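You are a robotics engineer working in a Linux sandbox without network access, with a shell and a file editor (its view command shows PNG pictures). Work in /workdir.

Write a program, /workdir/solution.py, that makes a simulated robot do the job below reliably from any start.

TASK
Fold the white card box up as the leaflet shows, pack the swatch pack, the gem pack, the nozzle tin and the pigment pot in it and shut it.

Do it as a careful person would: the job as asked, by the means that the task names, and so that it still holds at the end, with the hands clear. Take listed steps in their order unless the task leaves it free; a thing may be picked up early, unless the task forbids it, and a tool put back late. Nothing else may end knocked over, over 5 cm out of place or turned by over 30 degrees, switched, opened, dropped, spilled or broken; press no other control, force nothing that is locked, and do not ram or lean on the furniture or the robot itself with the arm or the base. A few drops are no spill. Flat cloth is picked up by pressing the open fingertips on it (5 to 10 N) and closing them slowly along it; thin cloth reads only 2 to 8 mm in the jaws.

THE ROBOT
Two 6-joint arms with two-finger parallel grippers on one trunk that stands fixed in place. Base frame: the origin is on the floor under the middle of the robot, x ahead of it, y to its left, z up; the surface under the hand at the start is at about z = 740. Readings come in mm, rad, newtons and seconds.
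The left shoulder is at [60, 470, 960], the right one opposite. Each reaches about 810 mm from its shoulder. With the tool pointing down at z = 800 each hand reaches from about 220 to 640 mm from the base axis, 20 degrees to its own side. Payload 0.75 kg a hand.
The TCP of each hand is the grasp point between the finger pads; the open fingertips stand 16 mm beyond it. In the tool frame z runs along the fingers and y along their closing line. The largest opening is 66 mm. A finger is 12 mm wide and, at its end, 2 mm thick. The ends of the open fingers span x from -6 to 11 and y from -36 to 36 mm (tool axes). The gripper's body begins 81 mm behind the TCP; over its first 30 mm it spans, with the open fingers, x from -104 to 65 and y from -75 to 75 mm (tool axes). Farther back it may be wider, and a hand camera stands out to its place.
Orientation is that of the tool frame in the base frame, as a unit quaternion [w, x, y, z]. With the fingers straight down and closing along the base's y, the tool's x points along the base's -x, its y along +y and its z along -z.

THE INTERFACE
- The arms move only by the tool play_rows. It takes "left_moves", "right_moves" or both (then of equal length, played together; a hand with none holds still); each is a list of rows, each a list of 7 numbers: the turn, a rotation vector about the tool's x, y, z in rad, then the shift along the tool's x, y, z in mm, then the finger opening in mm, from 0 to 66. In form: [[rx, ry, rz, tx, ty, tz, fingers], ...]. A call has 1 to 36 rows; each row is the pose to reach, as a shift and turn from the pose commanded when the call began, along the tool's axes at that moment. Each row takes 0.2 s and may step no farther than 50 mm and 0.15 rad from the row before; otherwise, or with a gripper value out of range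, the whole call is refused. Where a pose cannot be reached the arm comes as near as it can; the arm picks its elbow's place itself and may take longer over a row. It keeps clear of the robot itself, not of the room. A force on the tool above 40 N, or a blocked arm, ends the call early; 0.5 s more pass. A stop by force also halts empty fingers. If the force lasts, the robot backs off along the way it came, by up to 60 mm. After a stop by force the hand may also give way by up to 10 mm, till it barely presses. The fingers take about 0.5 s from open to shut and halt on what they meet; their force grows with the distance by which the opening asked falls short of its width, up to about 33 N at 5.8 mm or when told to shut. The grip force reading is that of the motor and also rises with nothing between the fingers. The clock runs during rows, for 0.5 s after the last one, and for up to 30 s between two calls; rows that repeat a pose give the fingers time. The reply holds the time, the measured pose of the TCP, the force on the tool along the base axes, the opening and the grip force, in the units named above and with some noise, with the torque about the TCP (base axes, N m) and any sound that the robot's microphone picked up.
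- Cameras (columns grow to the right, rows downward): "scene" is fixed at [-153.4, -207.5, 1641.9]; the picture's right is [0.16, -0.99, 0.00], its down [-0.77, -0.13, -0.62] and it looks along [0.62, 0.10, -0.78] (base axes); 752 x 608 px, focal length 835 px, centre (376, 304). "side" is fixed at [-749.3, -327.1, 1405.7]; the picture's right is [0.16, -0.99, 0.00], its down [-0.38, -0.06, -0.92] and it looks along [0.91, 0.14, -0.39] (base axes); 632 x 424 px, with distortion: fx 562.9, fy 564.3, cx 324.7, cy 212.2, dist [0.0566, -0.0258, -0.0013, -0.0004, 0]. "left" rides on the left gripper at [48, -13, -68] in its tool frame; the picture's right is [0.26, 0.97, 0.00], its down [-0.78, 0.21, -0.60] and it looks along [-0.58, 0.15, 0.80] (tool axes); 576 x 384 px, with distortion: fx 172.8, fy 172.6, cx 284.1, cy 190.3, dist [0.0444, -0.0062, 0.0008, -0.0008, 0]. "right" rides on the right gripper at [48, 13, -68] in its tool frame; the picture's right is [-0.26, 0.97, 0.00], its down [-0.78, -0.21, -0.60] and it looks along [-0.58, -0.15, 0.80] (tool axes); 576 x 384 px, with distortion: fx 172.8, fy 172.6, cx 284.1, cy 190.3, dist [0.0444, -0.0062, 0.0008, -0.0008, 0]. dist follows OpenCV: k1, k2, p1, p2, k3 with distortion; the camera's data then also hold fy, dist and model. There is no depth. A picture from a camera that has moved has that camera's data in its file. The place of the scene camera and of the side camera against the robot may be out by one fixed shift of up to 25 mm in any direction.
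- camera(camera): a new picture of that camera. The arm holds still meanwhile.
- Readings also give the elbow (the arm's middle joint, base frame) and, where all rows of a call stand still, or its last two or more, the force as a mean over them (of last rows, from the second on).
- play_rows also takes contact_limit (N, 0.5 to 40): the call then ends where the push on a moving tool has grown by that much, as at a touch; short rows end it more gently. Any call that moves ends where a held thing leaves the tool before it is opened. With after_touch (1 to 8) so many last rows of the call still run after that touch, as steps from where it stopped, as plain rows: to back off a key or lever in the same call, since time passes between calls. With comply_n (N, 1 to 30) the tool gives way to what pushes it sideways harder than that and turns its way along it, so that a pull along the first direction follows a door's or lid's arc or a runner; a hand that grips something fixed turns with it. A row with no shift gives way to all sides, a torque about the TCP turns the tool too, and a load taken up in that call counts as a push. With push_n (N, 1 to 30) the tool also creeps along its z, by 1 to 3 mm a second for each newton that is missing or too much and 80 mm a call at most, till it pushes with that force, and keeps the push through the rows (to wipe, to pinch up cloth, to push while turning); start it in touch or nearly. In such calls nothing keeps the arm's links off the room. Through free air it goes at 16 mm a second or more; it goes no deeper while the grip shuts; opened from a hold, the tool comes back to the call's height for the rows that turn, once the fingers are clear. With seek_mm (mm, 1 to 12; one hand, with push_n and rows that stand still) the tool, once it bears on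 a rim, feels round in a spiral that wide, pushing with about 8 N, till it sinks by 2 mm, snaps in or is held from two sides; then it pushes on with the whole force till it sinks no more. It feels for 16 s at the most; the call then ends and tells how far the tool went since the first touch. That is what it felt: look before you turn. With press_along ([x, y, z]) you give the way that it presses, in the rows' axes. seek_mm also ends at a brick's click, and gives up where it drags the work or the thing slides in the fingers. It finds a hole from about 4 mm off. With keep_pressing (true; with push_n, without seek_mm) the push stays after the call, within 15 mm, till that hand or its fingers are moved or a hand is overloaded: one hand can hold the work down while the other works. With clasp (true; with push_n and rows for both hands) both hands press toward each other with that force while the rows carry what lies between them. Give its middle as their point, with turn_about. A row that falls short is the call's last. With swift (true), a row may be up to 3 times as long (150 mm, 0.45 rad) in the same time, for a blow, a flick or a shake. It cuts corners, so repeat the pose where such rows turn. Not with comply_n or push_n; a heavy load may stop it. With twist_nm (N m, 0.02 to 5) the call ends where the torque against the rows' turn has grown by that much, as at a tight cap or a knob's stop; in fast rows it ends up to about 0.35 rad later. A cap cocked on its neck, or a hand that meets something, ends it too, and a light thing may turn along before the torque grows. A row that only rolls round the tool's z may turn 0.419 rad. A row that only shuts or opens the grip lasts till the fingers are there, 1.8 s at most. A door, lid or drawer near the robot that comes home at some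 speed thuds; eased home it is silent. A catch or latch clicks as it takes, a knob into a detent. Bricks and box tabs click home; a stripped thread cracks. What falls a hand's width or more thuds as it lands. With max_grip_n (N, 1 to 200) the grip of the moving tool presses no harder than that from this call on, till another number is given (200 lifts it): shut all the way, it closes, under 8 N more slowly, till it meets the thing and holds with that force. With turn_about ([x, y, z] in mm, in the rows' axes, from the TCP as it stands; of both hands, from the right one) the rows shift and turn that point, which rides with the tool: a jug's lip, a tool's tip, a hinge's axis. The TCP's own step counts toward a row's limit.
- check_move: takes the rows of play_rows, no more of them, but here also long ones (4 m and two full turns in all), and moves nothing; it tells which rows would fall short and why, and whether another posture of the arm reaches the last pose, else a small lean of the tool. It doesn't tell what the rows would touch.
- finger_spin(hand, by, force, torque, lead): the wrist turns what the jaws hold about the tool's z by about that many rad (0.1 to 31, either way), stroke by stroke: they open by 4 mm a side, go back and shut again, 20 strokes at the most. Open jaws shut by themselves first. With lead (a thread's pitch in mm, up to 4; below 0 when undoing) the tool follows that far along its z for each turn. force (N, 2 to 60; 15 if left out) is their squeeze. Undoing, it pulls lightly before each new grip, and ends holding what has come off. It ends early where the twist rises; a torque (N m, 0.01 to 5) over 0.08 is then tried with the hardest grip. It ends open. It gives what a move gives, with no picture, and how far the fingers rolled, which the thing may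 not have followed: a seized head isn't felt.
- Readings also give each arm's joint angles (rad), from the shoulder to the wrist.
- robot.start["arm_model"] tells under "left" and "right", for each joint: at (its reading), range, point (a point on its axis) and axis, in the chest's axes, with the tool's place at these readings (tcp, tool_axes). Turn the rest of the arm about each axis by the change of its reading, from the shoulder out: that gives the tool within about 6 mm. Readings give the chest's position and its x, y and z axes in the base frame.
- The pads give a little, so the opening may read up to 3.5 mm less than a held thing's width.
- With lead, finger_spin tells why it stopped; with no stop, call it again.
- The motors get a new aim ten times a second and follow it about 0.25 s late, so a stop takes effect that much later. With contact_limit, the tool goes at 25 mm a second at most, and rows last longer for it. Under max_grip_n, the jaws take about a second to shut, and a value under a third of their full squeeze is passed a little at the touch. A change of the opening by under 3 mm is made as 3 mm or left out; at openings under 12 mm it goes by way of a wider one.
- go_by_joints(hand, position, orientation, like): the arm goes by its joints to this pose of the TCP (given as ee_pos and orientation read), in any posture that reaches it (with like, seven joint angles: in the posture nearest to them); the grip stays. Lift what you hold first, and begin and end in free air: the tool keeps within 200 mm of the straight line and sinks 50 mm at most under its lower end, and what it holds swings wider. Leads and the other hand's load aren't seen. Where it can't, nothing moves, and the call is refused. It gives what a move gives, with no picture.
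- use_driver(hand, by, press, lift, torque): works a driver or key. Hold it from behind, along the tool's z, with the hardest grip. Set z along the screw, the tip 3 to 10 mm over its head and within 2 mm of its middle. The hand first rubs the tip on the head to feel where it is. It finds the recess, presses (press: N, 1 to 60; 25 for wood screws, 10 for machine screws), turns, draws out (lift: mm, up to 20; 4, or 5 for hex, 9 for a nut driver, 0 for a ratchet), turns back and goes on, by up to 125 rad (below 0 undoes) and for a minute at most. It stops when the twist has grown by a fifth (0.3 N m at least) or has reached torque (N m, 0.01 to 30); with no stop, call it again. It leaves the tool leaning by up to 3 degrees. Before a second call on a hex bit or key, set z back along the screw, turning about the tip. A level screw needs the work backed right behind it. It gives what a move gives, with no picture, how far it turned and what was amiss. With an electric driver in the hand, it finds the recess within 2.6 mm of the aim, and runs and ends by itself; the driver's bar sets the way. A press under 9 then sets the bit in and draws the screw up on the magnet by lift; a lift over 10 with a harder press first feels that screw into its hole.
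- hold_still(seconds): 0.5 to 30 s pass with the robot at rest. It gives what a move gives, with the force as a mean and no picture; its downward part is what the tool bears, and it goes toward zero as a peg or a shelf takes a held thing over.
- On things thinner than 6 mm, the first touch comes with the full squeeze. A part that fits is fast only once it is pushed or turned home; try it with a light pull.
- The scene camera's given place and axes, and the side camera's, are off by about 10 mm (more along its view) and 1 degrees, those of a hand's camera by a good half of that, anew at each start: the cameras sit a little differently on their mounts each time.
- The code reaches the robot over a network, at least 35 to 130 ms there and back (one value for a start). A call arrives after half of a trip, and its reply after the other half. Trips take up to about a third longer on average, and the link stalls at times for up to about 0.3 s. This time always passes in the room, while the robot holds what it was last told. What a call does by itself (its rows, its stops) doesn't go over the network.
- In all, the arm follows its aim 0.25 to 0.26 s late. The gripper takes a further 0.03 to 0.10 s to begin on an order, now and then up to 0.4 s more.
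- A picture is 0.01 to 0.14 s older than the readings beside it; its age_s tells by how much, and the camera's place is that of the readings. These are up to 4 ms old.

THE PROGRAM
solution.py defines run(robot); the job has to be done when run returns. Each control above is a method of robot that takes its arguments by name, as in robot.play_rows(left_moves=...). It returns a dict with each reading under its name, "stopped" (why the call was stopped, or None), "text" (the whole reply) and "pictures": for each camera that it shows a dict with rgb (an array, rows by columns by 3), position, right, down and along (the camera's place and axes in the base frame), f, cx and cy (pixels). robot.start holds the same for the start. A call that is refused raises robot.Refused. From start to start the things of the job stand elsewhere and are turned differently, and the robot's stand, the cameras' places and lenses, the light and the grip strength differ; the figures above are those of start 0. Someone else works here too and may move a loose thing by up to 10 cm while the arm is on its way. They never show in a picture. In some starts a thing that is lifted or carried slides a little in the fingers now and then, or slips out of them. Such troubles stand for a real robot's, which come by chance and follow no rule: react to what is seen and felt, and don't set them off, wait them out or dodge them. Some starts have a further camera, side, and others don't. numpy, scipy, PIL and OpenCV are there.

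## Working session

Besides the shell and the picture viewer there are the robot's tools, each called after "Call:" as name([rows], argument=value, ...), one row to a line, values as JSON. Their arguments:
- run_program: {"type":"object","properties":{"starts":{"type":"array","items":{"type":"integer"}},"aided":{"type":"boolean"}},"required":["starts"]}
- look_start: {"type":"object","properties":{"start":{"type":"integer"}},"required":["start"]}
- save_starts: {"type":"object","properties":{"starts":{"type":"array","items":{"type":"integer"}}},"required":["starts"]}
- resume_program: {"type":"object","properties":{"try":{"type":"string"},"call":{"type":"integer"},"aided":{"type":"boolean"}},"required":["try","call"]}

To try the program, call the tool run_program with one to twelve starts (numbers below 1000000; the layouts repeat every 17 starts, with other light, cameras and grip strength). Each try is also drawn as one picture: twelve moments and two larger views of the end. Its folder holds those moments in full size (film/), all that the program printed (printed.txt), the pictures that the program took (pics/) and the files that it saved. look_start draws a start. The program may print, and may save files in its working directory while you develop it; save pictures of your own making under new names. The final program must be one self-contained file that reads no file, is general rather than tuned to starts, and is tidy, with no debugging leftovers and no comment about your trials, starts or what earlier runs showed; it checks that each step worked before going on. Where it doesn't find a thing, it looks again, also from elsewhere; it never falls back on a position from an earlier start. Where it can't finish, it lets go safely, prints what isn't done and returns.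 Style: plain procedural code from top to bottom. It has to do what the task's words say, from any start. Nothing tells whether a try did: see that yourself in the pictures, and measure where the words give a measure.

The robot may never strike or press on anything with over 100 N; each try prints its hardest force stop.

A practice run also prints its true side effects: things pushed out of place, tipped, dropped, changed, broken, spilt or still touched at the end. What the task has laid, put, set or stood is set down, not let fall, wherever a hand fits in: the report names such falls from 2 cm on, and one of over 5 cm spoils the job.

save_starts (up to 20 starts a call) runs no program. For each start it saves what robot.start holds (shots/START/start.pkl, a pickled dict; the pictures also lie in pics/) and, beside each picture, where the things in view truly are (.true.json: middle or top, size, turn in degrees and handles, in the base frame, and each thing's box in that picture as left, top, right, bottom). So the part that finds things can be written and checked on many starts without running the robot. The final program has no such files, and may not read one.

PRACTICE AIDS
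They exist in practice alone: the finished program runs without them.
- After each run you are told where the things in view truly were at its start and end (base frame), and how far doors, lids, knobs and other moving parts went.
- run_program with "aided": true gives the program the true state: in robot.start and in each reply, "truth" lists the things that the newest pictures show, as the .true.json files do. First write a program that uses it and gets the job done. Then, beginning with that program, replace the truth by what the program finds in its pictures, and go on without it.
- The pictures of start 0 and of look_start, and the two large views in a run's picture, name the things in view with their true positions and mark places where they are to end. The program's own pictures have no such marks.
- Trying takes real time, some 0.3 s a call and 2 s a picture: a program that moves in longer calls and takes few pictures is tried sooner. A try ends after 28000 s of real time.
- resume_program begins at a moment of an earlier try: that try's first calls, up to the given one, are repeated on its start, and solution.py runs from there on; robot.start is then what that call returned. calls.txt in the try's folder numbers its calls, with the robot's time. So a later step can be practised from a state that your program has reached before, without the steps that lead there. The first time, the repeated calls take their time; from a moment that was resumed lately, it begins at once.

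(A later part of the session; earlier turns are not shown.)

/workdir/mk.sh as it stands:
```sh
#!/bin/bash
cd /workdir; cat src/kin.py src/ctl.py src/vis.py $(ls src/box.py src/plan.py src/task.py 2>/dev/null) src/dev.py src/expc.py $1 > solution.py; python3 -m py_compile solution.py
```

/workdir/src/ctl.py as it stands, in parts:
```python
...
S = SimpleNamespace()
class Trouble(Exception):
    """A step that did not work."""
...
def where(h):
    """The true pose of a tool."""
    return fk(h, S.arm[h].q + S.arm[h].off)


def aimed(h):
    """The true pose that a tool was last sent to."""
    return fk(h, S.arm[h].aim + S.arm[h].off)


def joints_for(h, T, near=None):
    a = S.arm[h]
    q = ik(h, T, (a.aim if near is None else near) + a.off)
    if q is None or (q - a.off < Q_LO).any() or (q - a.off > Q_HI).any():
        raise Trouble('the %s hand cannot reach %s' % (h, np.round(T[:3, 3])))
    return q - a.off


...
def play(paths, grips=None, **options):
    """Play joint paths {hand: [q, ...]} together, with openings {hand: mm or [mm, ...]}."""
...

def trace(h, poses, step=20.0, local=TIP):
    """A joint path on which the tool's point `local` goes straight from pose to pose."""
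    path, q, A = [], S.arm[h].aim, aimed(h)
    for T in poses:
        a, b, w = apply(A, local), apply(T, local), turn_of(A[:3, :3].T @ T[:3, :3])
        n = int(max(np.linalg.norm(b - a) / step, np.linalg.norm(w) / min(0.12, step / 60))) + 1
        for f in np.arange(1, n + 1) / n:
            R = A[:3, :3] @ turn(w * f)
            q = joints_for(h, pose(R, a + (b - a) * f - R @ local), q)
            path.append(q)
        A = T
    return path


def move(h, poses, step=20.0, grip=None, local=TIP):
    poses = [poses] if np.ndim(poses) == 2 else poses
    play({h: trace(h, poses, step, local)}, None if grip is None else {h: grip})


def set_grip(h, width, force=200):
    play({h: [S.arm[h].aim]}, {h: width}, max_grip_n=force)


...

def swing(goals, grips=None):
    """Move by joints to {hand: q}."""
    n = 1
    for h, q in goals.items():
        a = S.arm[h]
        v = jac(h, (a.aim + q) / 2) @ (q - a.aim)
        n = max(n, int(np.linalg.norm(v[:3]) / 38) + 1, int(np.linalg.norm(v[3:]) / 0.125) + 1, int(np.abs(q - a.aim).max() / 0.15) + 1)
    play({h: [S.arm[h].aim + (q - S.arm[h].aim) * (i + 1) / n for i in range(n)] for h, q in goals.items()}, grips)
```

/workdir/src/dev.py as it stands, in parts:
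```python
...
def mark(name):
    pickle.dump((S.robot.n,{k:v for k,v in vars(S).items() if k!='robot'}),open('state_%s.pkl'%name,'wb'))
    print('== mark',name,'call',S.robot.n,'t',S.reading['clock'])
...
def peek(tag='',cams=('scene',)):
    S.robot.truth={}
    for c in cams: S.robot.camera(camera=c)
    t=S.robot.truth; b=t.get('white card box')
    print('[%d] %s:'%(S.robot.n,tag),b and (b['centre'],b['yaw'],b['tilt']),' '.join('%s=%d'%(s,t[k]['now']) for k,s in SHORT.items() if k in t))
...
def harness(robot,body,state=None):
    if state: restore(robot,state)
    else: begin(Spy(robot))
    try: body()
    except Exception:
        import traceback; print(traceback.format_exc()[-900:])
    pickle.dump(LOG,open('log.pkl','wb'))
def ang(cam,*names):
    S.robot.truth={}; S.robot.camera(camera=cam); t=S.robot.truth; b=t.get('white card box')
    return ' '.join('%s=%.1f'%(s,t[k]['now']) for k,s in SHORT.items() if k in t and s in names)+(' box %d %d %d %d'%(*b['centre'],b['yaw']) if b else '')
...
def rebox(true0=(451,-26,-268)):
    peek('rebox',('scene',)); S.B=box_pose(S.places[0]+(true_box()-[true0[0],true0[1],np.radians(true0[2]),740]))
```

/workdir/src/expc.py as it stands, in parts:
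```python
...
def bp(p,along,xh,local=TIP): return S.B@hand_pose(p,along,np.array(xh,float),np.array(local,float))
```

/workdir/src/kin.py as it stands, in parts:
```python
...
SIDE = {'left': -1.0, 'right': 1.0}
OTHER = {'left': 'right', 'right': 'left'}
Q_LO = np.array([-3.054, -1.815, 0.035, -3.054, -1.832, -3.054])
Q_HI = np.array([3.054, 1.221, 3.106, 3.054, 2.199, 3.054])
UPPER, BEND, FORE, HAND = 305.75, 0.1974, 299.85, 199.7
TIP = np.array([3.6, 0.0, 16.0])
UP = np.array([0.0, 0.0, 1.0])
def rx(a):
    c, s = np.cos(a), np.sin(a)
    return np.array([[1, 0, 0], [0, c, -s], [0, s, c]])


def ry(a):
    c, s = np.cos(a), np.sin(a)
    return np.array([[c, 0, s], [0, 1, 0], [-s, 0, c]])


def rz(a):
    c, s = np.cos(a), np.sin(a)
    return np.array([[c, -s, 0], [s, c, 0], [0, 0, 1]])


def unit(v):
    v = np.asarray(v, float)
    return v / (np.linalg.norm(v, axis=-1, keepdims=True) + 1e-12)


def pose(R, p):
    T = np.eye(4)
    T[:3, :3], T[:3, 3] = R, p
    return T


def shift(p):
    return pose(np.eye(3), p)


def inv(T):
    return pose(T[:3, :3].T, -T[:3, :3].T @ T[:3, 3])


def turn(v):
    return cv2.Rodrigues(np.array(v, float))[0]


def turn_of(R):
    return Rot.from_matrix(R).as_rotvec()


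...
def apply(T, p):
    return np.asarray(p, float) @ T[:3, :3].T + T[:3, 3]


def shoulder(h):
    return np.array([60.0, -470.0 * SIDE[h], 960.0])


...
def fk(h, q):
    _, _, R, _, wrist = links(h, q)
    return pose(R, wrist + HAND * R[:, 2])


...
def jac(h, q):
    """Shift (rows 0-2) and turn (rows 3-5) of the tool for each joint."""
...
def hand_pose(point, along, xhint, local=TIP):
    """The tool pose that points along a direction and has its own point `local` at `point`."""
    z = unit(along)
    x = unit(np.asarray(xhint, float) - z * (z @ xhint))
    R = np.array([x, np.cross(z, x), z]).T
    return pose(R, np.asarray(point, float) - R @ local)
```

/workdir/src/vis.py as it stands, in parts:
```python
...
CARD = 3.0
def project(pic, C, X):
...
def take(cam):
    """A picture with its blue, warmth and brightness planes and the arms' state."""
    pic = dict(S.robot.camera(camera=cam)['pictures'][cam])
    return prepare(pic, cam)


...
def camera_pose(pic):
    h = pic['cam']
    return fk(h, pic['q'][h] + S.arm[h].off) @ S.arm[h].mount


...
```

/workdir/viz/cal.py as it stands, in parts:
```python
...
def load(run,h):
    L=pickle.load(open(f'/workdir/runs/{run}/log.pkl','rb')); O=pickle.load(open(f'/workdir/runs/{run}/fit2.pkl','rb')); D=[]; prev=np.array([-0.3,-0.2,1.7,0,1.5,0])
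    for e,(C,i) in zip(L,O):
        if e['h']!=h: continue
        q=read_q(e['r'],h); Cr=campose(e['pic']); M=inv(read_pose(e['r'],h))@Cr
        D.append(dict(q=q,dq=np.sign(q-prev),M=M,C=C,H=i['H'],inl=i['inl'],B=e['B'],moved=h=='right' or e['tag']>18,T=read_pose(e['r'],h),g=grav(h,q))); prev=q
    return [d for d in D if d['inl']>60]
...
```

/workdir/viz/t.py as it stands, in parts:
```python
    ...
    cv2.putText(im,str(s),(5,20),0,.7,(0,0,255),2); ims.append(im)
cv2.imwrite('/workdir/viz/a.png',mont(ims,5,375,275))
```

Call:
resume_program(try="018_start8", call=74, aided=true)

```text
start 8: the program ran to its end; ended at 199 s after 33 calls; force stops 0; side effects: kit box is still touched; picture: runs/019_start8/film.png
truly, at the start (base frame, mm): white card box middle [451.0, -26.0, 741.0], turned -178.0 degrees; swatch pack middle [340.0, 253.0, 750.0], turned -175.0 degrees; white card box inside top [451.0, -28.0, 743.0], turned -178.0 degrees; gem pack middle [545.0, 210.0, 750.0], turned -103.0 degrees; nozzle tin middle [527.0, 305.0, 750.0], turned 120.0 degrees; pigment pot middle [620.0, 288.0, 751.0], turned -149.0 degrees; white card box right side middle [338.0, -31.0, 741.0], turned to -0.0 degrees (shut 90.0, open 0.0); white card box right back ear middle [343.0, -133.0, 741.0], turned to 0.0 degrees (shut 90.0, open 0.0); white card box right front ear middle [334.0, 72.0, 741.0], turned to -0.0 degrees (shut 90.0, open 0.0); white card box back wall middle [456.0, -129.0, 741.0], turned to -0.0 degrees (shut 90.0, open 0.0); white card box front wall middle [447.0, 77.0, 741.0], turned to -0.0 degrees (shut 90.0, open 0.0); white card box wall top middle [446.0, 107.0, 741.0], turned to -0.0 degrees (shut 90.0,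 open 0.0); white card box inner wall middle [445.0, 137.0, 741.0], turned to -0.0 degrees (shut 90.0, open 0.0); white card box right lid wing middle [358.0, -234.0, 741.0], turned to 0.0 degrees (shut 90.0, open 0.0); white card box left side middle [564.0, -21.0, 741.0], turned to -0.0 degrees (shut 90.0, open 0.0); white card box lid middle [460.0, -227.0, 741.0], turned to 0.0 degrees (shut 90.0, open 0.0)
truly, at the end (base frame, mm): white card box middle [459.0, -32.0, 741.0], turned -178.0 degrees; swatch pack middle [340.0, 253.0, 750.0], turned -175.0 degrees; white card box inside top [459.0, -33.0, 743.0], turned -178.0 degrees; gem pack middle [545.0, 210.0, 750.0], turned -103.0 degrees; nozzle tin middle [527.0, 305.0, 750.0], turned 120.0 degrees; pigment pot middle [620.0, 288.0, 751.0], turned -149.0 degrees; white card box right side middle [372.0, -35.0, 768.0], turned to 89.6 degrees (shut 90.0, open 0.0); white card box right back ear middle [359.0, -133.0, 768.0], turned to -35.2 degrees (shut 90.0, open 0.0); white card box front wall middle [455.0, 72.0, 742.0], turned to 0.0 degrees (shut 90.0, open 0.0); white card box left side middle [572.0, -27.0, 742.0], turned to 0.1 degrees (shut 90.0, open 0.0); white card box back wall middle [463.0, -135.0, 742.0], turned to 0.0 degrees (shut 90.0, open 0.0); white card box wall top middle [454.0, 101.0, 742.0], turned to 0.8 degrees (shut 90.0, open 0.0); white card box left front ear middle [568.0, 75.0, 742.0], turned to 1.3 degrees (shut 90.0, open 0.0); white card box inner wall middle [452.0, 131.0, 742.0], turned to 0.6 degrees (shut 90.0, open 0.0); white card box right front ear middle [351.0, 61.0, 768.0], turned to -36.9 degrees (shut 90.0, open 0.0); white card box left back ear middle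 [576.0, -130.0, 742.0], turned to 1.3 degrees (shut 90.0, open 0.0)
truly, parts that move: white card box right side turns from 90 (shut) to 0 (open) degrees: -0 at the start, -0 to 160.1 on the way, 89.6 at the end; white card box right back ear turns from 90 (shut) to 0 (open) degrees: 0 at the start, -70 to 0 on the way, -35.2 at the end; white card box right front ear turns from 90 (shut) to 0 (open) degrees: -0 at the start, -75.1 to 1.4 on the way, -36.9 at the end; white card box back wall turns from 90 (shut) to 0 (open) degrees: -0 at the start, -2.9 to 0.1 on the way, 0 at the end; white card box front wall turns from 90 (shut) to 0 (open) degrees: -0 at the start, -0 to 2.4 on the way, 0 at the end; white card box wall top turns from 90 (shut) to 0 (open) degrees: -0 at the start, -0 to 0.8 on the way, 0.8 at the end; white card box inner wall turns from 90 (shut) to 0 (open) degrees: -0 at the start, -0 to 0.6 on the way, 0.6 at the end; white card box right lid wing turns from 90 (shut) to 0 (open) degrees: 0 at the start, 0 to 0 on the way, 0 at the end
[75] rebox: ([456.0, -33.0, 741.0], -178.0, 0) S+=19 S-=0 F+=1 F-=1 B+=0 B-=1 fw=0 top=0 in=0 bw=0
    70 [-33.6 104.2  37.3] F [-2.8  7.1  1.7] S+=70.5 box 457 -33 741 -178
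    rel [-35.2 133.8   0.4] F [-5.3 -0.  12.6] S+=33.8 box 457 -33 741 -178
    90 [-34.4  87.6  40.8] F [-4.6  7.8  1.7] S+=90.5 box 457 -33 741 -178
    rel [-35.4 130.2   9.3] F [ 0.9 -1.6  1.4] S+=44.5 box 457 -33 741 -178
    110 [-34.8  72.8  38.1] F [-4.8  7.2  2.4] S+=112.7 box 457 -33 741 -178
    rel [-35.8 125.2  17.5] F [ 0.4 -0.5  1.1] S+=56.5 box 457 -33 741 -178
    130 [-34.9  59.7  30.6] F [-4.9  7.4  3.9] S+=134.5 box 457 -33 741 -178
    rel [-35.4 119.   26.4] F [ 0.4 -0.9  2.6] S+=68.6 box 457 -33 741 -178
    150 [-33.5  53.7  25.1] F [-9.8 12.1 13.5] S+=145.1 box 458 -33 741 -178
    rel [-36.1 109.3  32.2] F [ 3.6 -4.  -3.5] S+=79.0 box 458 -33 741 -178
    170 [-33.1  46.7  16.2] F [-12.8  14.   19.1] S+=160.1 box 459 -32 741 -178
    rel [-36.6 101.4  36. ] F [ 3.4 -4.4 -3.6] S+=89.6 box 459 -32 741 -178
[107] : ([459.0, -32.0, 741.0], -178.0, 0) S+=89 S-=0 F+=-36 F-=1 B+=-35 B-=1 fw=0 top=0 in=0 bw=0
== mark up call 107 t 198.5
```

```bash
cd /workdir
cat > src/exp7.py <<'E'
def body():
    h='right'; rebox()
    A=[np.sin(.5),-.1,-np.cos(.5)]; X=np.array([1.,0,0])
    T=hand_pose([0,0,0],A,X); sy=np.sign(T[1,1]); L=TIP+[-5,sy*33,0]
    def tl(tag): 
        Bi=inv(S.B); s=ang(h,'S+','F+','B+'); print('   ',tag,apply(Bi@where(h),L),'F',Bi[:3,:3]@S.reading[h+'_wrist_force'],s)
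        return S.robot.truth['right side']['now']
    def tip(a):
        c,s=np.cos(np.radians(a)),np.sin(np.radians(a))
        if a<=70: return [-35,86.5+53*c-5,53*s-11]
        return [-35,86.5+41*c-3*s,1.5+41*s+3*c]
    a0=20
    for top,wait in ((120,0),(120,0),(120,5),(120,28),(135,0),(141,0),(147,0)):
        move(h,bp([-35,86.5+66*np.cos(np.radians(a0-8)),66*np.sin(np.radians(a0-8))-8],A,X,L),5)
        move(h,[bp(tip(a),A,X,L) for a in np.linspace(a0,top,int((top-a0)/8))],5)
        if wait: S.robot.hold_still(seconds=wait)
        tl((top,wait))
        move(h,[bp(tip(a),A,X,L) for a in np.linspace(top,max(a0-10,40),int((top-a0)/8))],8); a0=tl('rel')
    peek('',('scene',))
    mark('up')
def run(robot): harness(robot,body,'/workdir/runs/018_start8/state_in.pkl')
E
./mk.sh src/exp7.py
```

```text
(no output)
```

Call:
resume_program(try="018_start8", call=74, aided=true)

```text
start 8: the program ran to its end; ended at 216 s after 39 calls; force stops 0; side effects: kit box is still touched; picture: runs/020_start8/film.png
truly, at the start (base frame, mm): white card box middle [451.0, -26.0, 741.0], turned -178.0 degrees; swatch pack middle [340.0, 253.0, 750.0], turned -175.0 degrees; white card box inside top [451.0, -28.0, 743.0], turned -178.0 degrees; gem pack middle [545.0, 210.0, 750.0], turned -103.0 degrees; nozzle tin middle [527.0, 305.0, 750.0], turned 120.0 degrees; pigment pot middle [620.0, 288.0, 751.0], turned -149.0 degrees; white card box right side middle [338.0, -31.0, 741.0], turned to -0.0 degrees (shut 90.0, open 0.0); white card box right back ear middle [343.0, -133.0, 741.0], turned to 0.0 degrees (shut 90.0, open 0.0); white card box right front ear middle [334.0, 72.0, 741.0], turned to -0.0 degrees (shut 90.0, open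 0.0); white card box back wall middle [456.0, -129.0, 741.0], turned to -0.0 degrees (shut 90.0, open 0.0); white card box front wall middle [447.0, 77.0, 741.0], turned to -0.0 degrees (shut 90.0, open 0.0); white card box wall top middle [446.0, 107.0, 741.0], turned to -0.0 degrees (shut 90.0, open 0.0); white card box inner wall middle [445.0, 137.0, 741.0], turned to -0.0 degrees (shut 90.0, open 0.0); white card box right lid wing middle [358.0, -234.0, 741.0], turned to 0.0 degrees (shut 90.0, open 0.0); white card box left side middle [564.0, -21.0, 741.0], turned to -0.0 degrees (shut 90.0, open 0.0); white card box lid middle [460.0, -227.0, 741.0], turned to 0.0 degrees (shut 90.0, open 0.0)
truly, at the end (base frame, mm): white card box middle [458.0, -33.0, 741.0], turned -178.0 degrees; swatch pack middle [340.0, 253.0, 750.0], turned -175.0 degrees; white card box inside top [458.0, -34.0, 743.0], turned -178.0 degrees; gem pack middle [545.0, 210.0, 750.0], turned -103.0 degrees; nozzle tin middle [527.0, 305.0, 750.0], turned 120.0 degrees; pigment pot middle [620.0, 288.0, 751.0], turned -149.0 degrees; white card box right side middle [368.0, -36.0, 768.0], turned to 82.0 degrees (shut 90.0, open 0.0); white card box right back ear middle [369.0, -139.0, 767.0], turned to -6.3 degrees (shut 90.0, open 0.0); white card box front wall middle [454.0, 70.0, 742.0], turned to 0.0 degrees (shut 90.0, open 0.0); white card box left side middle [571.0, -28.0, 742.0], turned to 0.1 degrees (shut 90.0, open 0.0); white card box back wall middle [462.0, -136.0, 742.0], turned to 0.0 degrees (shut 90.0, open 0.0); white card box wall top middle [453.0, 100.0, 742.0], turned to 0.8 degrees (shut 90.0, open 0.0); white card box left front ear middle [567.0, 74.0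, 742.0], turned to 1.3 degrees (shut 90.0, open 0.0); white card box inner wall middle [452.0, 130.0, 742.0], turned to 0.6 degrees (shut 90.0, open 0.0); white card box right front ear middle [361.0, 66.0, 767.0], turned to -6.3 degrees (shut 90.0, open 0.0); white card box left back ear middle [575.0, -131.0, 742.0], turned to 1.2 degrees (shut 90.0, open 0.0)
truly, parts that move: white card box right side turns from 90 (shut) to 0 (open) degrees: -0 at the start, -0 to 143.6 on the way, 82 at the end; white card box right back ear turns from 90 (shut) to 0 (open) degrees: 0 at the start, -17.6 to 0 on the way, -6.3 at the end; white card box right front ear turns from 90 (shut) to 0 (open) degrees: -0 at the start, -17.6 to 1.2 on the way, -6.3 at the end; white card box back wall turns from 90 (shut) to 0 (open) degrees: -0 at the start, -0 to -0 on the way, 0 at the end; white card box front wall turns from 90 (shut) to 0 (open) degrees: -0 at the start, -0 to 0.9 on the way, 0 at the end; white card box wall top turns from 90 (shut) to 0 (open) degrees: -0 at the start, -0 to 0.8 on the way, 0.8 at the end; white card box inner wall turns from 90 (shut) to 0 (open) degrees: -0 at the start, -0 to 0.6 on the way, 0.6 at the end; white card box right lid wing turns from 90 (shut) to 0 (open) degrees: 0 at the start, 0 to 0 on the way, 0 at the end
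[75] rebox: ([456.0, -33.0, 741.0], -178.0, 0) S+=19 S-=0 F+=1 F-=1 B+=0 B-=1 fw=0 top=0 in=0 bw=0
    (120, 0) [-34.4  65.4  34.8] F [-3.9  7.3  3.2] S+=124.7 F+=0.6 B+=-0.1 box 457 -33 741 -178
    rel [-35.5 123.4  21.8] F [-0.  -1.4  2. ] S+=62.9 F+=0.6 B+=-0.1 box 457 -33 741 -178
    (120, 0) [-36.   65.1  34.7] F [-4.6  7.   2.5] S+=125.3 F+=0.6 B+=-0.1 box 457 -33 741 -178
    rel [-35.5 114.2  29.4] F [ 3.3 -2.6 -2.9] S+=66.7 F+=0.5 B+=-0.1 box 457 -33 741 -178
    (120, 5) [-35.2  64.5  34.2] F [-3.8  7.3  3.3] S+=127.3 F+=0.4 B+=-0.1 box 457 -33 741 -178
    rel [-35.7 110.9  32.6] F [ 3.1 -4.9 -2.3] S+=74.3 F+=0.4 B+=-0.1 box 457 -33 741 -178
    (120, 28) [-35.7  64.6  34.6] F [-5.1  6.2  2.7] S+=128.8 F+=0.3 B+=-0.1 box 457 -33 741 -178
    rel [-36.  105.2  34.9] F [ 3.3 -4.  -3.2] S+=76.3 F+=0.3 B+=-0.1 box 457 -33 741 -178
    (135, 0) [-33.8  58.5  30.2] F [-4.1  7.3  5.2] S+=135.7 F+=-1.9 B+=-1.9 box 457 -33 741 -178
    rel [-35.4 102.   36.5] F [ 4.3 -2.8 -2.8] S+=78.0 F+=-1.2 B+=-1.2 box 457 -33 741 -178
    (141, 0) [-33.7  56.4  28.3] F [-8.  10.7  8.5] S+=139.8 F+=-8.9 B+=-8.8 box 457 -33 741 -178
    rel [-35.4 101.8  36.3] F [ 2.9 -3.6 -2. ] S+=80.0 F+=-1.1 B+=-1.1 box 457 -33 741 -178
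    (147, 0) [-33.9  54.1  25.8] F [-10.9  14.3  12.1] S+=143.6 F+=-17.6 B+=-17.6 box 458 -33 741 -178
    rel [-36.3  99.1  36.5] F [ 3.3 -4.4 -3.2] S+=82.0 F+=-6.3 B+=-6.3 box 458 -33 741 -178
[113] : ([458.0, -33.0, 741.0], -178.0, 0) S+=82 S-=0 F+=-6 F-=1 B+=-6 B-=1 fw=0 top=0 in=0 bw=0
== mark up call 113 t 215.5
```

```bash
cd /workdir
cat > src/exp7.py <<'E'
def body():
    out=[]
    g='left'; h='right'
    # camera of right hand looks toward +y
    C=pose(np.array([[1,0,0],[0,0,-1],[0,1,0]],float).T,[330,-120,1000])
    best=None
    for a in np.arange(0,6.28,0.3):
      for b in (0,.2,.4):
        T=C@pose(rx(-b)@rz(a),[0,0,0])@inv(S.arm[h].mount)
        try: q=joints_for(h,T)
        except Trouble: continue
        c=np.abs(q[3:]-[0,1,0]).sum()
        if best is None or c<best[0]: best=(c,q)
    swing({h:best[1]})
    for grip in (66,0):
      for k in range(8):
        q=joints_for(g,hand_pose([330,130,880],-UP,np.array([-1.,0,0]))); q[5]=(-2.75+k*np.pi/4)*(1 if grip else -1)
        swing({g:q},{g:grip}); pic=take(h)
        out.append(dict(pic={k:pic[k] for k in('rgb','f','fy','cx','cy','dist')},C=inv(where(g))@camera_pose(pic),grip=grip))
    pickle.dump(out,open('hand.pkl','wb'))
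def run(robot): harness(robot,body,'/workdir/runs/011_start8/state_cal.pkl')
E
./mk.sh src/exp7.py
```

```text
(no output)
```

Call:
resume_program(try="011_start8", call=28)

```text
start 8: the program ran to its end; ended at 97 s after 33 calls; force stops 0; side effects: none; picture: runs/021_start8/film.png
truly, at the start (base frame, mm): white card box middle [451.0, -26.0, 741.0], turned -178.0 degrees; swatch pack middle [340.0, 253.0, 750.0], turned -175.0 degrees; white card box inside top [451.0, -28.0, 743.0], turned -178.0 degrees; gem pack middle [545.0, 210.0, 750.0], turned -103.0 degrees; nozzle tin middle [527.0, 305.0, 750.0], turned 120.0 degrees; pigment pot middle [620.0, 288.0, 751.0], turned -149.0 degrees; white card box right side middle [338.0, -31.0, 741.0], turned to -0.0 degrees (shut 90.0, open 0.0); white card box right back ear middle [343.0, -133.0, 741.0], turned to 0.0 degrees (shut 90.0, open 0.0); white card box right front ear middle [334.0, 72.0, 741.0], turned to -0.0 degrees (shut 90.0, open 0.0); white card box back wall middle [456.0, -129.0, 741.0], turned to -0.0 degrees (shut 90.0, open 0.0); white card box front wall middle [447.0, 77.0, 741.0], turned to -0.0 degrees (shut 90.0, open 0.0); white card box wall top middle [446.0, 107.0, 741.0], turned to -0.0 degrees (shut 90.0, open 0.0); white card box inner wall middle [445.0, 137.0, 741.0], turned to -0.0 degrees (shut 90.0, open 0.0); white card box right lid wing middle [358.0, -234.0, 741.0], turned to 0.0 degrees (shut 90.0, open 0.0); white card box left side middle [564.0, -21.0, 741.0], turned to -0.0 degrees (shut 90.0, open 0.0); white card box lid middle [460.0, -227.0, 741.0], turned to 0.0 degrees (shut 90.0, open 0.0)
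truly, at the end (base frame, mm): white card box middle [451.0, -26.0, 741.0], turned -178.0 degrees; swatch pack middle [340.0, 253.0, 750.0], turned -175.0 degrees; white card box inside top [451.0, -28.0, 743.0], turned -178.0 degrees; gem pack middle [545.0, 210.0, 750.0], turned -103.0 degrees; nozzle tin middle [527.0, 305.0, 750.0], turned 120.0 degrees; pigment pot middle [620.0, 288.0, 751.0], turned -149.0 degrees; white card box right front ear middle [334.0, 72.0, 741.0], turned to -0.0 degrees (shut 90.0, open 0.0); white card box inner wall middle [445.0, 137.0, 741.0], turned to -0.0 degrees (shut 90.0, open 0.0); white card box wall top middle [446.0, 107.0, 741.0], turned to -0.0 degrees (shut 90.0, open 0.0); white card box front wall middle [447.0, 77.0, 741.0], turned to -0.0 degrees (shut 90.0, open 0.0); white card box right side middle [338.0, -31.0, 741.0], turned to -0.0 degrees (shut 90.0, open 0.0); white card box right back ear middle [343.0, -133.0, 741.0], turned to 0.0 degrees (shut 90.0, open 0.0); white card box back wall middle [456.0, -129.0, 741.0], turned to -0.0 degrees (shut 90.0, open 0.0); white card box left front ear middle [560.0, 81.0, 741.0], turned to -0.0 degrees (shut 90.0, open 0.0); white card box right lid wing middle [358.0, -234.0, 741.0], turned to 0.0 degrees (shut 90.0, open 0.0); white card box left side middle [564.0, -21.0, 741.0], turned to -0.0 degrees (shut 90.0, open 0.0)
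truly, parts that move: white card box right side turns from 90 (shut) to 0 (open) degrees: -0 at the start, -0 to -0 on the way, -0 at the end; white card box right back ear turns from 90 (shut) to 0 (open) degrees: 0 at the start, 0 to 0 on the way, 0 at the end; white card box right front ear turns from 90 (shut) to 0 (open) degrees: -0 at the start, -0 to -0 on the way, -0 at the end; white card box back wall turns from 90 (shut) to 0 (open) degrees: -0 at the start, -0 to -0 on the way, -0 at the end; white card box front wall turns from 90 (shut) to 0 (open) degrees: -0 at the start, -0 to -0 on the way, -0 at the end; white card box wall top turns from 90 (shut) to 0 (open) degrees: -0 at the start, -0 to -0 on the way, -0 at the end; white card box inner wall turns from 90 (shut) to 0 (open) degrees: -0 at the start, -0 to -0 on the way, -0 at the end; white card box right lid wing turns from 90 (shut) to 0 (open) degrees: 0 at the start, 0 to 0 on the way, 0 at the end
```

```bash
cd /workdir && cat > viz/carve.py <<'E'
import sys,pickle,numpy as np,cv2
exec(open('/workdir/src/kin.py').read()); exec(open('/workdir/src/ctl.py').read()); exec(open('/workdir/src/vis.py').read())
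D=pickle.load(open('/workdir/runs/021_start8/hand.pkl','rb'))
xs=np.arange(-130,90,2.); ys=np.arange(-90,90,2.); zs=np.arange(-215,25,2.)
G=np.stack(np.meshgrid(xs,ys,zs,indexing='ij'),-1)
rows=[]
for grip in (66,0):
    keep=np.ones(G.shape[:3],bool)
    for d in D:
        if d['grip']!=grip: continue
        p=np.round(project(d['pic'],d['C'],G)-.5).astype(int); im=d['pic']['rgb'].max(2)
        ok=(p[...,0]>=0)&(p[...,0]<576)&(p[...,1]>=0)&(p[...,1]<384)
        keep&=~(ok&(im[p[...,1].clip(0,383),p[...,0].clip(0,575)]>105))
    def view(a,u,v):
        im=cv2.resize((255-np.clip(a*3+60*(a>0),0,255)).astype('uint8').T,None,fx=4,fy=4,interpolation=0); im=cv2.cvtColor(im,8)
        for t in range(-200,100,20):
            x=int((t-u[0])*2); y=int((t-v[0])*2)
            cv2.line(im,(x,0),(x,999),(255,150,0) if t else (0,0,255),1); cv2.line(im,(0,y),(999,y),(255,150,0) if t else (0,0,255),1)
            if t%40==0: cv2.putText(im,str(t),(x+2,10),0,.35,(0,0,255)); cv2.putText(im,str(t),(0,y-2),0,.35,(0,0,255))
        return np.pad(im,((0,480-im.shape[0]),(0,5),(0,0)))
    rows.append(np.hstack([view(keep.sum(1),xs,zs),view(keep.sum(0),ys,zs),view(keep[:,:,zs>-130].sum(2),xs,ys)]))
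top=np.hstack([cv2.resize(D[k]['pic']['rgb'][:,96:480,::-1],(313,313)) for k in (0,1,2,4)]); top=np.pad(top,((0,0),(0,rows[0].shape[1]-top.shape[1]),(0,0)))
cv2.imwrite('/workdir/viz/a.png',np.vstack([top]+rows))
E
python3 viz/carve.py
```

```text
(no output)
```

View /workdir/viz/a.png

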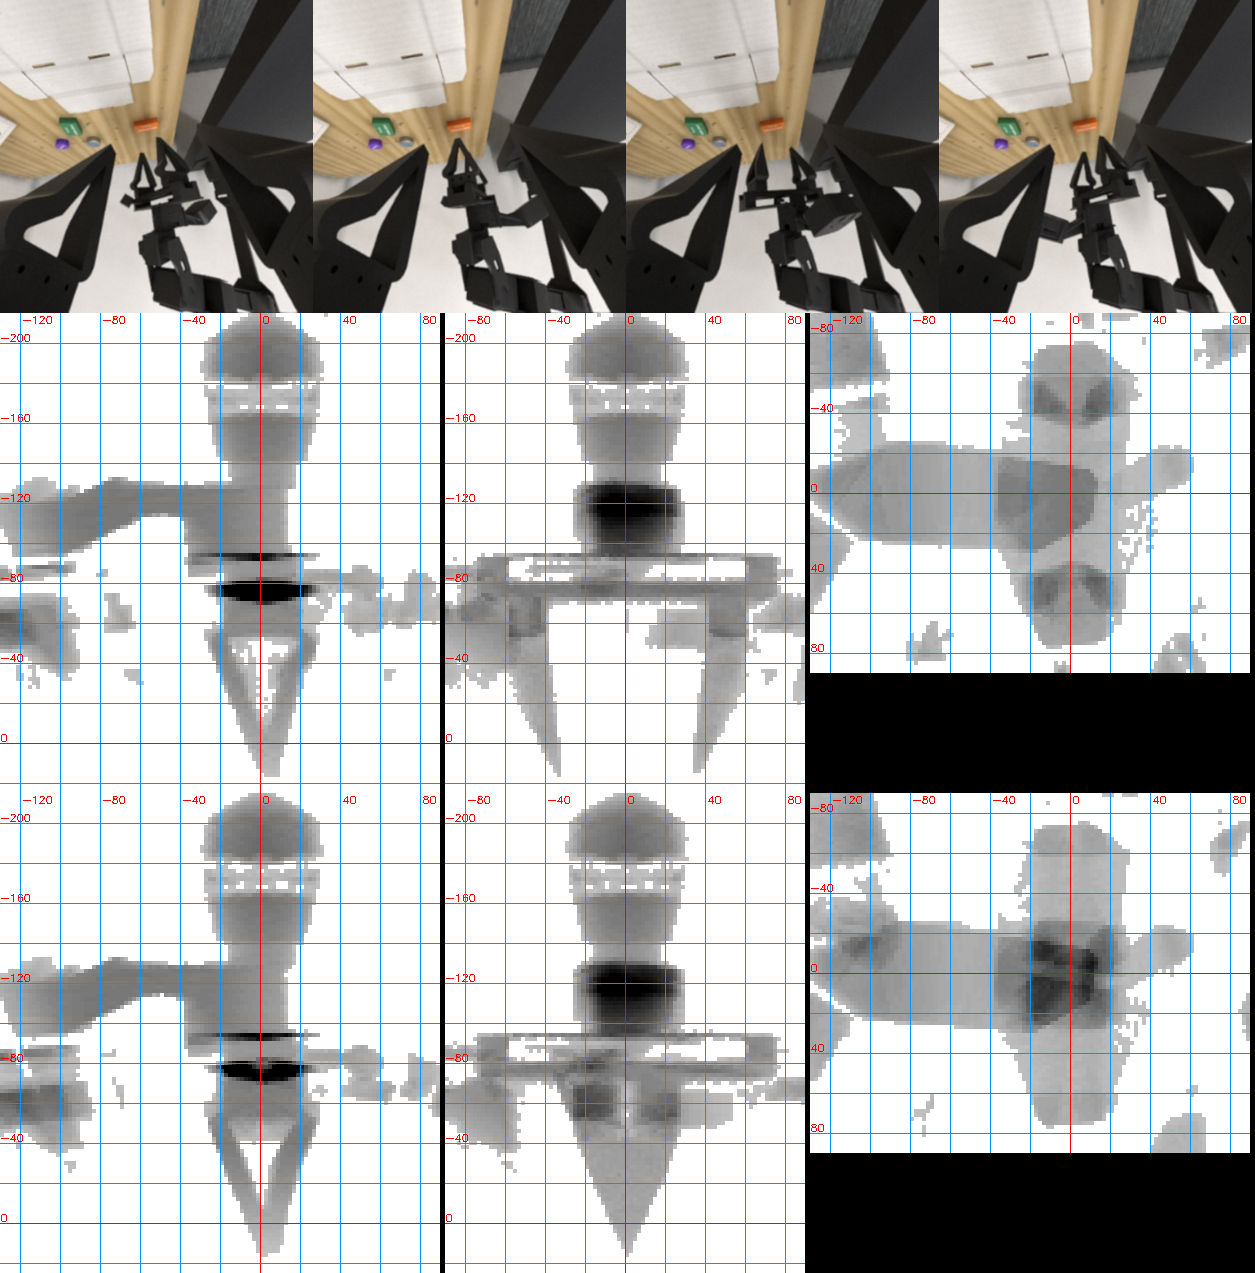

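```bash
cd /workdir && cat > src/box.py <<'E'

# ---------------------------------------------------------------- the box

def make_panels():
    """Each panel: its parent, its crease's frame in the flat blank (x outward, z up) and its outline about that crease."""
    def whole(half):
        return half + [(u, -v) for u, v in half[::-1]]
    flat = [('base', None, 0, 0, 0, whole([(-76.6, 86.5), (76.6, 86.5)])),
            ('front wall', 'base', 76.6, 0, 0, whole([(76.6, 86.5), (129.5, 86.5)])),
            ('wall top', 'front wall', 129.5, 0, 0, whole([(129.5, 84), (136.3, 84)])),
            ('inner wall', 'wall top', 136.3, 0, 0, whole([(136.3, 83.8), (186.9, 81.1), (187.1, 63.3), (190.1, 61.3), (190.1, 31.2), (187.1, 29.6)])),
            ('back wall', 'base', -76.6, 0, 180, whole([(-76.6, 86.5), (-129.8, 86.5)])),
            ('lid', 'back wall', -129.8, 0, 180, whole([(-129.8, 82.5), (-272.5, 82.5)])),
            ('lid flap', 'lid', -272.5, 0, 180, whole([(-272.5, 77.6), (-317.8, 65.9)]))]
    ear = [(73.2, 89.5), (132.5, 89.5), (132.5, 128.1), (112.6, 138.1), (73.2, 138.1)]
    wing = [(-135.5, 82), (-137.5, 91.8), (-145.2, 102.9), (-161.1, 115.1), (-184.9, 127.6), (-248.4, 127.7), (-266.4, 82)]
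    for side, s in (('right', 1), ('left', -1)):
        flat += [(side + ' side', 'base', 0, 86.5 * s, 90 * s, [(u, v * s) for u, v in [(-73.2, 86.5), (73.2, 86.5), (73.2, 140), (-73.2, 140)]]),
                 (side + ' front ear', side + ' side', 73.2, 113.5 * s, 0, [(u, v * s) for u, v in ear]),
                 (side + ' back ear', side + ' side', -73.2, 113.5 * s, 180, [(-u, v * s) for u, v in ear]),
                 (side + ' lid wing', 'lid', -216, 82 * s, 90 * s, [(u, v * s) for u, v in wing])]
    panels = {}
    for name, parent, u, v, heading, outline in flat:
        F = pose(rz(np.radians(heading)), [u, v, CARD / 2])
        rim = apply(inv(F), [(a, b, CARD / 2) for a, b in outline])
        if (rim[:, 0] * np.roll(rim[:, 1], -1) - rim[:, 1] * np.roll(rim[:, 0], -1)).sum() < 0:
            rim = rim[::-1]
        dots = [a + (b - a) * f for a, b in zip(rim, np.roll(rim, -1, 0)) for f in np.arange(0, 1, 1 / np.ceil(np.linalg.norm(b - a) / 11))]
        dots += [(r, w, 0) for r in np.arange(rim[:, 0].min() + 18, rim[:, 0].max() - 8, 18) for w in np.arange(-81, 82, 18)
                 if cv2.pointPolygonTest(rim[:, :2].astype(np.float32), (float(r), float(w)), True) > 5]
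        panels[name] = SimpleNamespace(parent=parent, flat=F, rim=rim, dots=np.array(dots), length=rim[:, 0].max())
    return panels


PANELS = make_panels()


def frames(B, angles):
    """The frame of every panel for a pose of the base and the creases' angles in degrees."""
    out = {'base': B @ PANELS['base'].flat}
    for name, p in list(PANELS.items())[1:]:
        out[name] = out[p.parent] @ inv(PANELS[p.parent].flat) @ p.flat @ pitch(angles[name])
    return out


def pitch(degrees):
    """The turn that lifts a panel about its crease."""
    return pose(ry(-np.radians(degrees)), [0, 0, 0])


def crease_frame(name):
    return frames(S.B, {**S.ang, name: 0})[name]


def raised_dots(changes=None, without=()):
    """Points on the parts of the box that stand off the table."""
    F = frames(S.B, {**S.ang, **(changes or {})})
    dots = np.concatenate([apply(F[n], p.dots) for n, p in PANELS.items() if n not in without])
    return dots[dots[:, 2] > S.B[2, 3] + 7]
E
cat > src/plan.py <<'E'

# ---------------------------------------------------------------- choosing postures that fit

BODY = np.array([[[-24, -76, -96], [26, 76, -71]], [[-138, -25, -133], [15, 25, -93]], [[20, -29, -88], [64, 29, -54]], [[-28, -28, -232], [28, 28, -96]]], float)
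PARK = np.array([0.1, 0.0, 1.6, 0.0, 1.4, 0.1])
PLATFORM_X, PLATFORM_Z = 186.0, 862.0


def block_dots(lo, hi, step=30):
    axes = [np.linspace(a, b, int(np.ceil((b - a) / step)) + 1) for a, b in zip(lo, hi)]
    P = np.stack(np.meshgrid(*axes), -1).reshape(-1, 3)
    return P[((P == lo) | (P == hi)).sum(1) >= 2]


BODY_DOTS = np.concatenate([block_dots(lo, hi) for lo, hi in BODY])
FINGER_DOTS = np.array([[x0 + (x1 - x0) * f, 2 + 26 * f, 16 - 70 * f] for x0, x1 in ((-1.4, -26), (8.5, 26)) for f in (0.25, 0.5, 0.75, 1)])


def carry(T, P):
    """Points P of the frames T (..., 4, 4) in the base frame."""
    return P @ np.swapaxes(T[..., :3, :3], -1, -2) + T[..., None, :3, 3]


def hand_dots(T, width):
    fingers = FINGER_DOTS + np.multiply.outer(np.broadcast_to(width, T.shape[:-2]), [[0, 0.5, 0]])
    return np.concatenate([carry(T, BODY_DOTS), carry(T, fingers), carry(T, fingers * [1, -1, 1])], -2)


def gaps(T, width, dots):
    """For each tool pose, how near the points come to the hand's body and to its fingers."""
    if dots.shape[-2] == 0:
        return np.full((2,) + T.shape[:-2], 99.0)
    x, y, z = np.moveaxis((dots - T[..., None, :3, 3]).astype(np.float32) @ T[..., :3, :3].astype(np.float32), -1, 0)
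    y = np.abs(y)
    body = np.min([np.maximum(np.maximum(np.abs(x - (a[0] + b[0]) / 2) - (b[0] - a[0]) / 2, y - b[1]),
                              np.abs(z - (a[2] + b[2]) / 2) - (b[2] - a[2]) / 2).min(-1) for a, b in BODY.tolist()], 0)
    y, up = y - np.asarray(width, np.float32)[..., None] / 2, np.minimum(16 - z, 68)
    finger = np.max([z - 16, -72 - z, 0.08 * up - y, 0.93 * (y - 2 - 0.39 * up), 0.95 * (x - 8.5 - 0.26 * up), 0.95 * (-1.4 - 0.36 * up - x)], 0)
    return np.array([body, finger.min(-1)])


def reach(h, T):
    """Joint angles for many tool poses, and for each how many mm it has to spare."""
    s = SIDE[h]
    w = T[..., :3, 3] - HAND * T[..., :3, 2] - shoulder(h)
    far = np.linalg.norm(w, axis=-1)
    e = np.arccos(np.clip((far ** 2 - UPPER ** 2 - FORE ** 2) / (2 * UPPER * FORE), -1, 1))
    a = np.arccos(w[..., 2] / far) - np.arctan2(FORE * np.sin(e), UPPER + FORE * np.cos(e))
    yaw = np.arctan2(w[..., 1], w[..., 0])
    F = Rot.from_euler('ZY', np.stack([yaw, a + e], -1).reshape(-1, 2)).as_matrix().reshape(w.shape + (3,))
    M = np.swapaxes(F, -1, -2) @ T[..., :3, :3]
    q = np.stack([s * yaw, a - BEND, e + BEND, s * np.arctan2(M[..., 1, 2], M[..., 0, 2]), np.arccos(np.clip(M[..., 2, 2], -1, 1)),
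                  s * np.arctan2(M[..., 2, 1], -M[..., 2, 0])], -1) - S.arm[h].off
    room = np.min([597 - far, 200 * (Q_HI[1] - 0.01 - q[..., 1]), 150 * (q[..., 4] - 0.2),
                   150 * np.minimum(Q_HI - q, q - Q_LO)[..., 2:].min(-1)], 0)
    return q, room


def room_dots():
    """Points on the things that no hand may touch."""
    return np.concatenate([np.zeros((0, 3))] + list(S.around.values()))


def leeway(h, T, width, dots, touched=None):
    """The least margins (reach, table, platform, things) of paths T (count, steps, 4, 4); the fingers may meet `touched`."""
    q, room = reach(h, T)
    margins = np.full((len(T), 4), -99.0)
    margins[:, 0] = room.min(1) - 500 * (np.abs(np.diff(q, axis=1, prepend=q[:, :1])).max((1, 2)) > 2)
    ok = margins[:, 0] > 0
    T, width = T[ok], np.broadcast_to(width, T.shape[:2])[ok]
    P = hand_dots(T, width)
    margins[ok, 1] = P[..., :len(BODY_DOTS), 2].min((1, 2), initial=999) - S.B[2, 3] - 7
    margins[ok, 2] = np.maximum(P[..., 0] - PLATFORM_X, P[..., 2] - PLATFORM_Z).min((1, 2), initial=99)
    near = np.full(len(T), 99.0)
    for k in range(T.shape[1] if len(T) else 0):
        body, finger = gaps(T[:, k], width[:, k], dots[k] if isinstance(dots, list) else dots)
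        near = np.min([near, body - 4, 2 * finger], 0)
        if touched is not None:
            near = np.minimum(near, gaps(T[:, k], width[:, k], touched[k])[0] - 2)
    margins[ok, 3] = near
    return margins


def strain(margins):
    """A cost that grows as margins run out."""
    return np.where(margins > 0, np.exp(-np.maximum(margins, 0) / 10), 50 - margins).sum(-1)


def stance(tilt, lean, flip):
    """Fingers down and closing along x, then tilted along y and leaned toward +x (degrees)."""
    return ry(np.radians(lean)) @ rx(np.radians(tilt)) @ np.array([[0, flip, 0], [flip, 0, 0], [0, 0, -1.0]])


def on_tip(R, point, across=0.0, down=-UP):
    """The tool pose with the lower corner of a fingertip (`across` along the tool's y) at a point."""
    corner = TIP + [5 * np.clip(8 * (down @ R[:, 0]), -1, 1), across, 0]
    return pose(R, np.asarray(point, float) - R @ corner)


def option(h, poses, widths, cost=0.0, **more):
    return SimpleNamespace(hand=h, T=np.array(poses), width=np.broadcast_to(widths, len(poses)).astype(float), cost=cost, **more)


def ranked(options, dots, touched=None):
    """The options that fit, the roomiest first."""
    for h in SIDE:
        own = [o for o in options if o.hand == h]
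        if own:
            margins = leeway(h, np.array([o.T for o in own]), np.array([o.width for o in own]), dots, touched)
            for o, m in zip(own, margins):
                o.margins, o.score = m, o.cost + strain(m)
    return sorted([o for o in options if o.score < 50], key=lambda o: o.score)


def best(options, dots, touched, what):
    found = ranked(options, dots, touched)
    if not found:
        raise Trouble('no posture fits to ' + what)
    return found[0]


def holds(panel, spots, near):
    """Ways to press the fingertips on a panel that lies on the table."""
    F, out = frames(S.B, S.ang)[panel], []
    for h in SIDE:
        home = F[:3, :3].T @ (shoulder(h) - F[:3, 3])
        for way in np.arctan2(home[1], home[0]) + np.radians([-75, -50, -25, 0, 25, 50, 75]):
            for tilt in (8, 18, 28, 38):
                for flip in (1, -1):
                    R = rz(way + np.pi / 2) @ stance(tilt, 0, flip)
                    for r, w in spots:
                        T = F @ on_tip(R, [r, w, CARD / 2])
                        for width in (60, 26):
                            cost = np.linalg.norm((T[:3, 3] - near)[:2]) / 250 + 0.25 * (width < 60) + tilt / 150
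                            out.append(option(h, [shift([0, 0, 70]) @ T, T], width, cost))
    return out


def best_pair(workers, holders, what):
    """The best way to work with one hand while the other holds."""
    pick, least = None, 50
    for w in workers[:40]:
        others = [o for o in holders if o.hand != w.hand and o.score + w.score < least][:250]
        if others:
            dots = hand_dots(w.T, w.width).reshape(-1, 3)
            gap = gaps(np.array([o.T[-1] for o in others]), np.array([o.width[-1] for o in others]), dots).min(0) - 10
            total = w.score + np.array([o.score for o in others]) + 1.5 * strain(gap[:, None])
            if total.min() < least:
                pick, least = (w, others[total.argmin()], gap[total.argmin()]), total.min()
    if pick is None:
        raise Trouble('no two postures fit to ' + what)
    print('  pair', what, pick[0].hand, pick[0].tag, pick[0].margins, 'hold', apply(inv(S.B) @ pick[1].T[-1], TIP), inv(S.B)[:3, :3] @ pick[1].T[-1][:3, 2], pick[1].width[0], pick[1].margins, 'gap %.0f' % pick[2])
    return pick[:2]


def travel(h, T, width=None):
    """Swing a hand through free air to a pose or to joint angles, by the lowest way that clears everything."""
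    a, other = S.arm[h], OTHER[h]
    goal = reach(h, T)[0] if T.ndim == 2 else T
    width = a.grip if width is None else width
    dots = np.concatenate([raised_dots(), room_dots(), hand_dots(aimed(other), S.arm[other].grip)])

    def over(q, rise):
        T = fk(h, q + a.off)
        inward = unit((shoulder(h) - T[:3, 3]) * [1, 1, 0])
        return next((q for q, room in (reach(h, shift(rise * UP + d * inward) @ T) for d in (0, 20, 40, 70, 100)) if room > 0), PARK)
    ways = [[goal]] + [[over(a.aim, z), over(goal, z), goal] for z in (50, 110)] + [[over(a.aim, 110), PARK, over(goal, 110), goal]]
    scores = []
    for way in ways:
        stops = [a.aim] + way
        path = np.array([fk(h, p + (q - p) * f + a.off) for p, q in zip(stops, stops[1:]) for f in np.linspace(0, 1, 3 + int(8 * np.abs(q - p).max()))])
        P = hand_dots(path, width)
        gap = np.min([gaps(path, np.full(len(path), width), dots).min(0), P[..., 2].min(1) - S.B[2, 3] - 25,
                      np.maximum(P[..., 0] - PLATFORM_X, P[..., 2] - PLATFORM_Z).min(1) + 10], 0)
        scores.append(min(gap.min() - min(gap[0], gap[-1], 22) + 4, 0))
        if scores[-1] == 0:
            break
    swing({h: ways[int(np.argmax(scores))]}, {h: width})
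E
python3 - <<'E'
s=open('/workdir/src/ctl.py').read()
i=s.index('def swing')
s=s[:i]+'''def swing(goals, grips=None):
    """Move by joints to {hand: q}, or through {hand: [q, ...]}."""
    paths = {}
    for h, stops in goals.items():
        stops, paths[h] = [S.arm[h].aim] + list(np.atleast_2d(stops)), []
        for p, q in zip(stops, stops[1:]):
            v = jac(h, (p + q) / 2) @ (q - p)
            n = int(max(np.linalg.norm(v[:3]) / 36, np.linalg.norm(v[3:]) / 0.125, np.abs(q - p).max() / 0.15)) + 1
            paths[h] += [p + (q - p) * (i + 1) / n for i in range(n)]
    play(paths, grips)
'''
s=s.replace('''def trace(h, poses, step=20.0, local=TIP):
    """A joint path on which the tool's point `local` goes straight from pose to pose."""
    path, q, A = [], S.arm[h].aim, aimed(h)
    for T in poses:
        a, b, w = apply(A, local), apply(T, local), turn_of(A[:3, :3].T @ T[:3, :3])
        n = int(max(np.linalg.norm(b - a) / step, np.linalg.norm(w) / min(0.12, step / 60))) + 1
        for f in np.arange(1, n + 1) / n:
            R = A[:3, :3] @ turn(w * f)
            q = joints_for(h, pose(R, a + (b - a) * f - R @ local), q)
            path.append(q)
        A = T
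    return path


def move(h, poses, step=20.0, grip=None, local=TIP):
    poses = [poses] if np.ndim(poses) == 2 else poses
    play({h: trace(h, poses, step, local)}, None if grip is None else {h: grip})
''','''def move(h, poses, step=20.0, widths=None):
    """Take the fingertips straight from pose to pose, `step` mm a row, with an opening for each pose."""
    poses = [poses] if np.ndim(poses) == 2 else poses
    path, grips, q, A, before = [], [], S.arm[h].aim, aimed(h), S.arm[h].grip
    for T, width in zip(poses, np.broadcast_to(before if widths is None else widths, len(poses))):
        a, b, w = apply(A, TIP), apply(T, TIP), turn_of(A[:3, :3].T @ T[:3, :3])
        n = int(max(np.linalg.norm(b - a) / step, np.linalg.norm(w) / min(0.12, step / 60))) + 1
        for f in np.arange(1, n + 1) / n:
            R = A[:3, :3] @ turn(w * f)
            q = joints_for(h, pose(R, a + (b - a) * f - R @ TIP), q)
            path.append(q)
            grips.append(before + (width - before) * f)
        A, before = T, width
    play({h: path}, {h: grips})
''')
open('/workdir/src/ctl.py','w').write(s)
E
```

```text
(no output)
```

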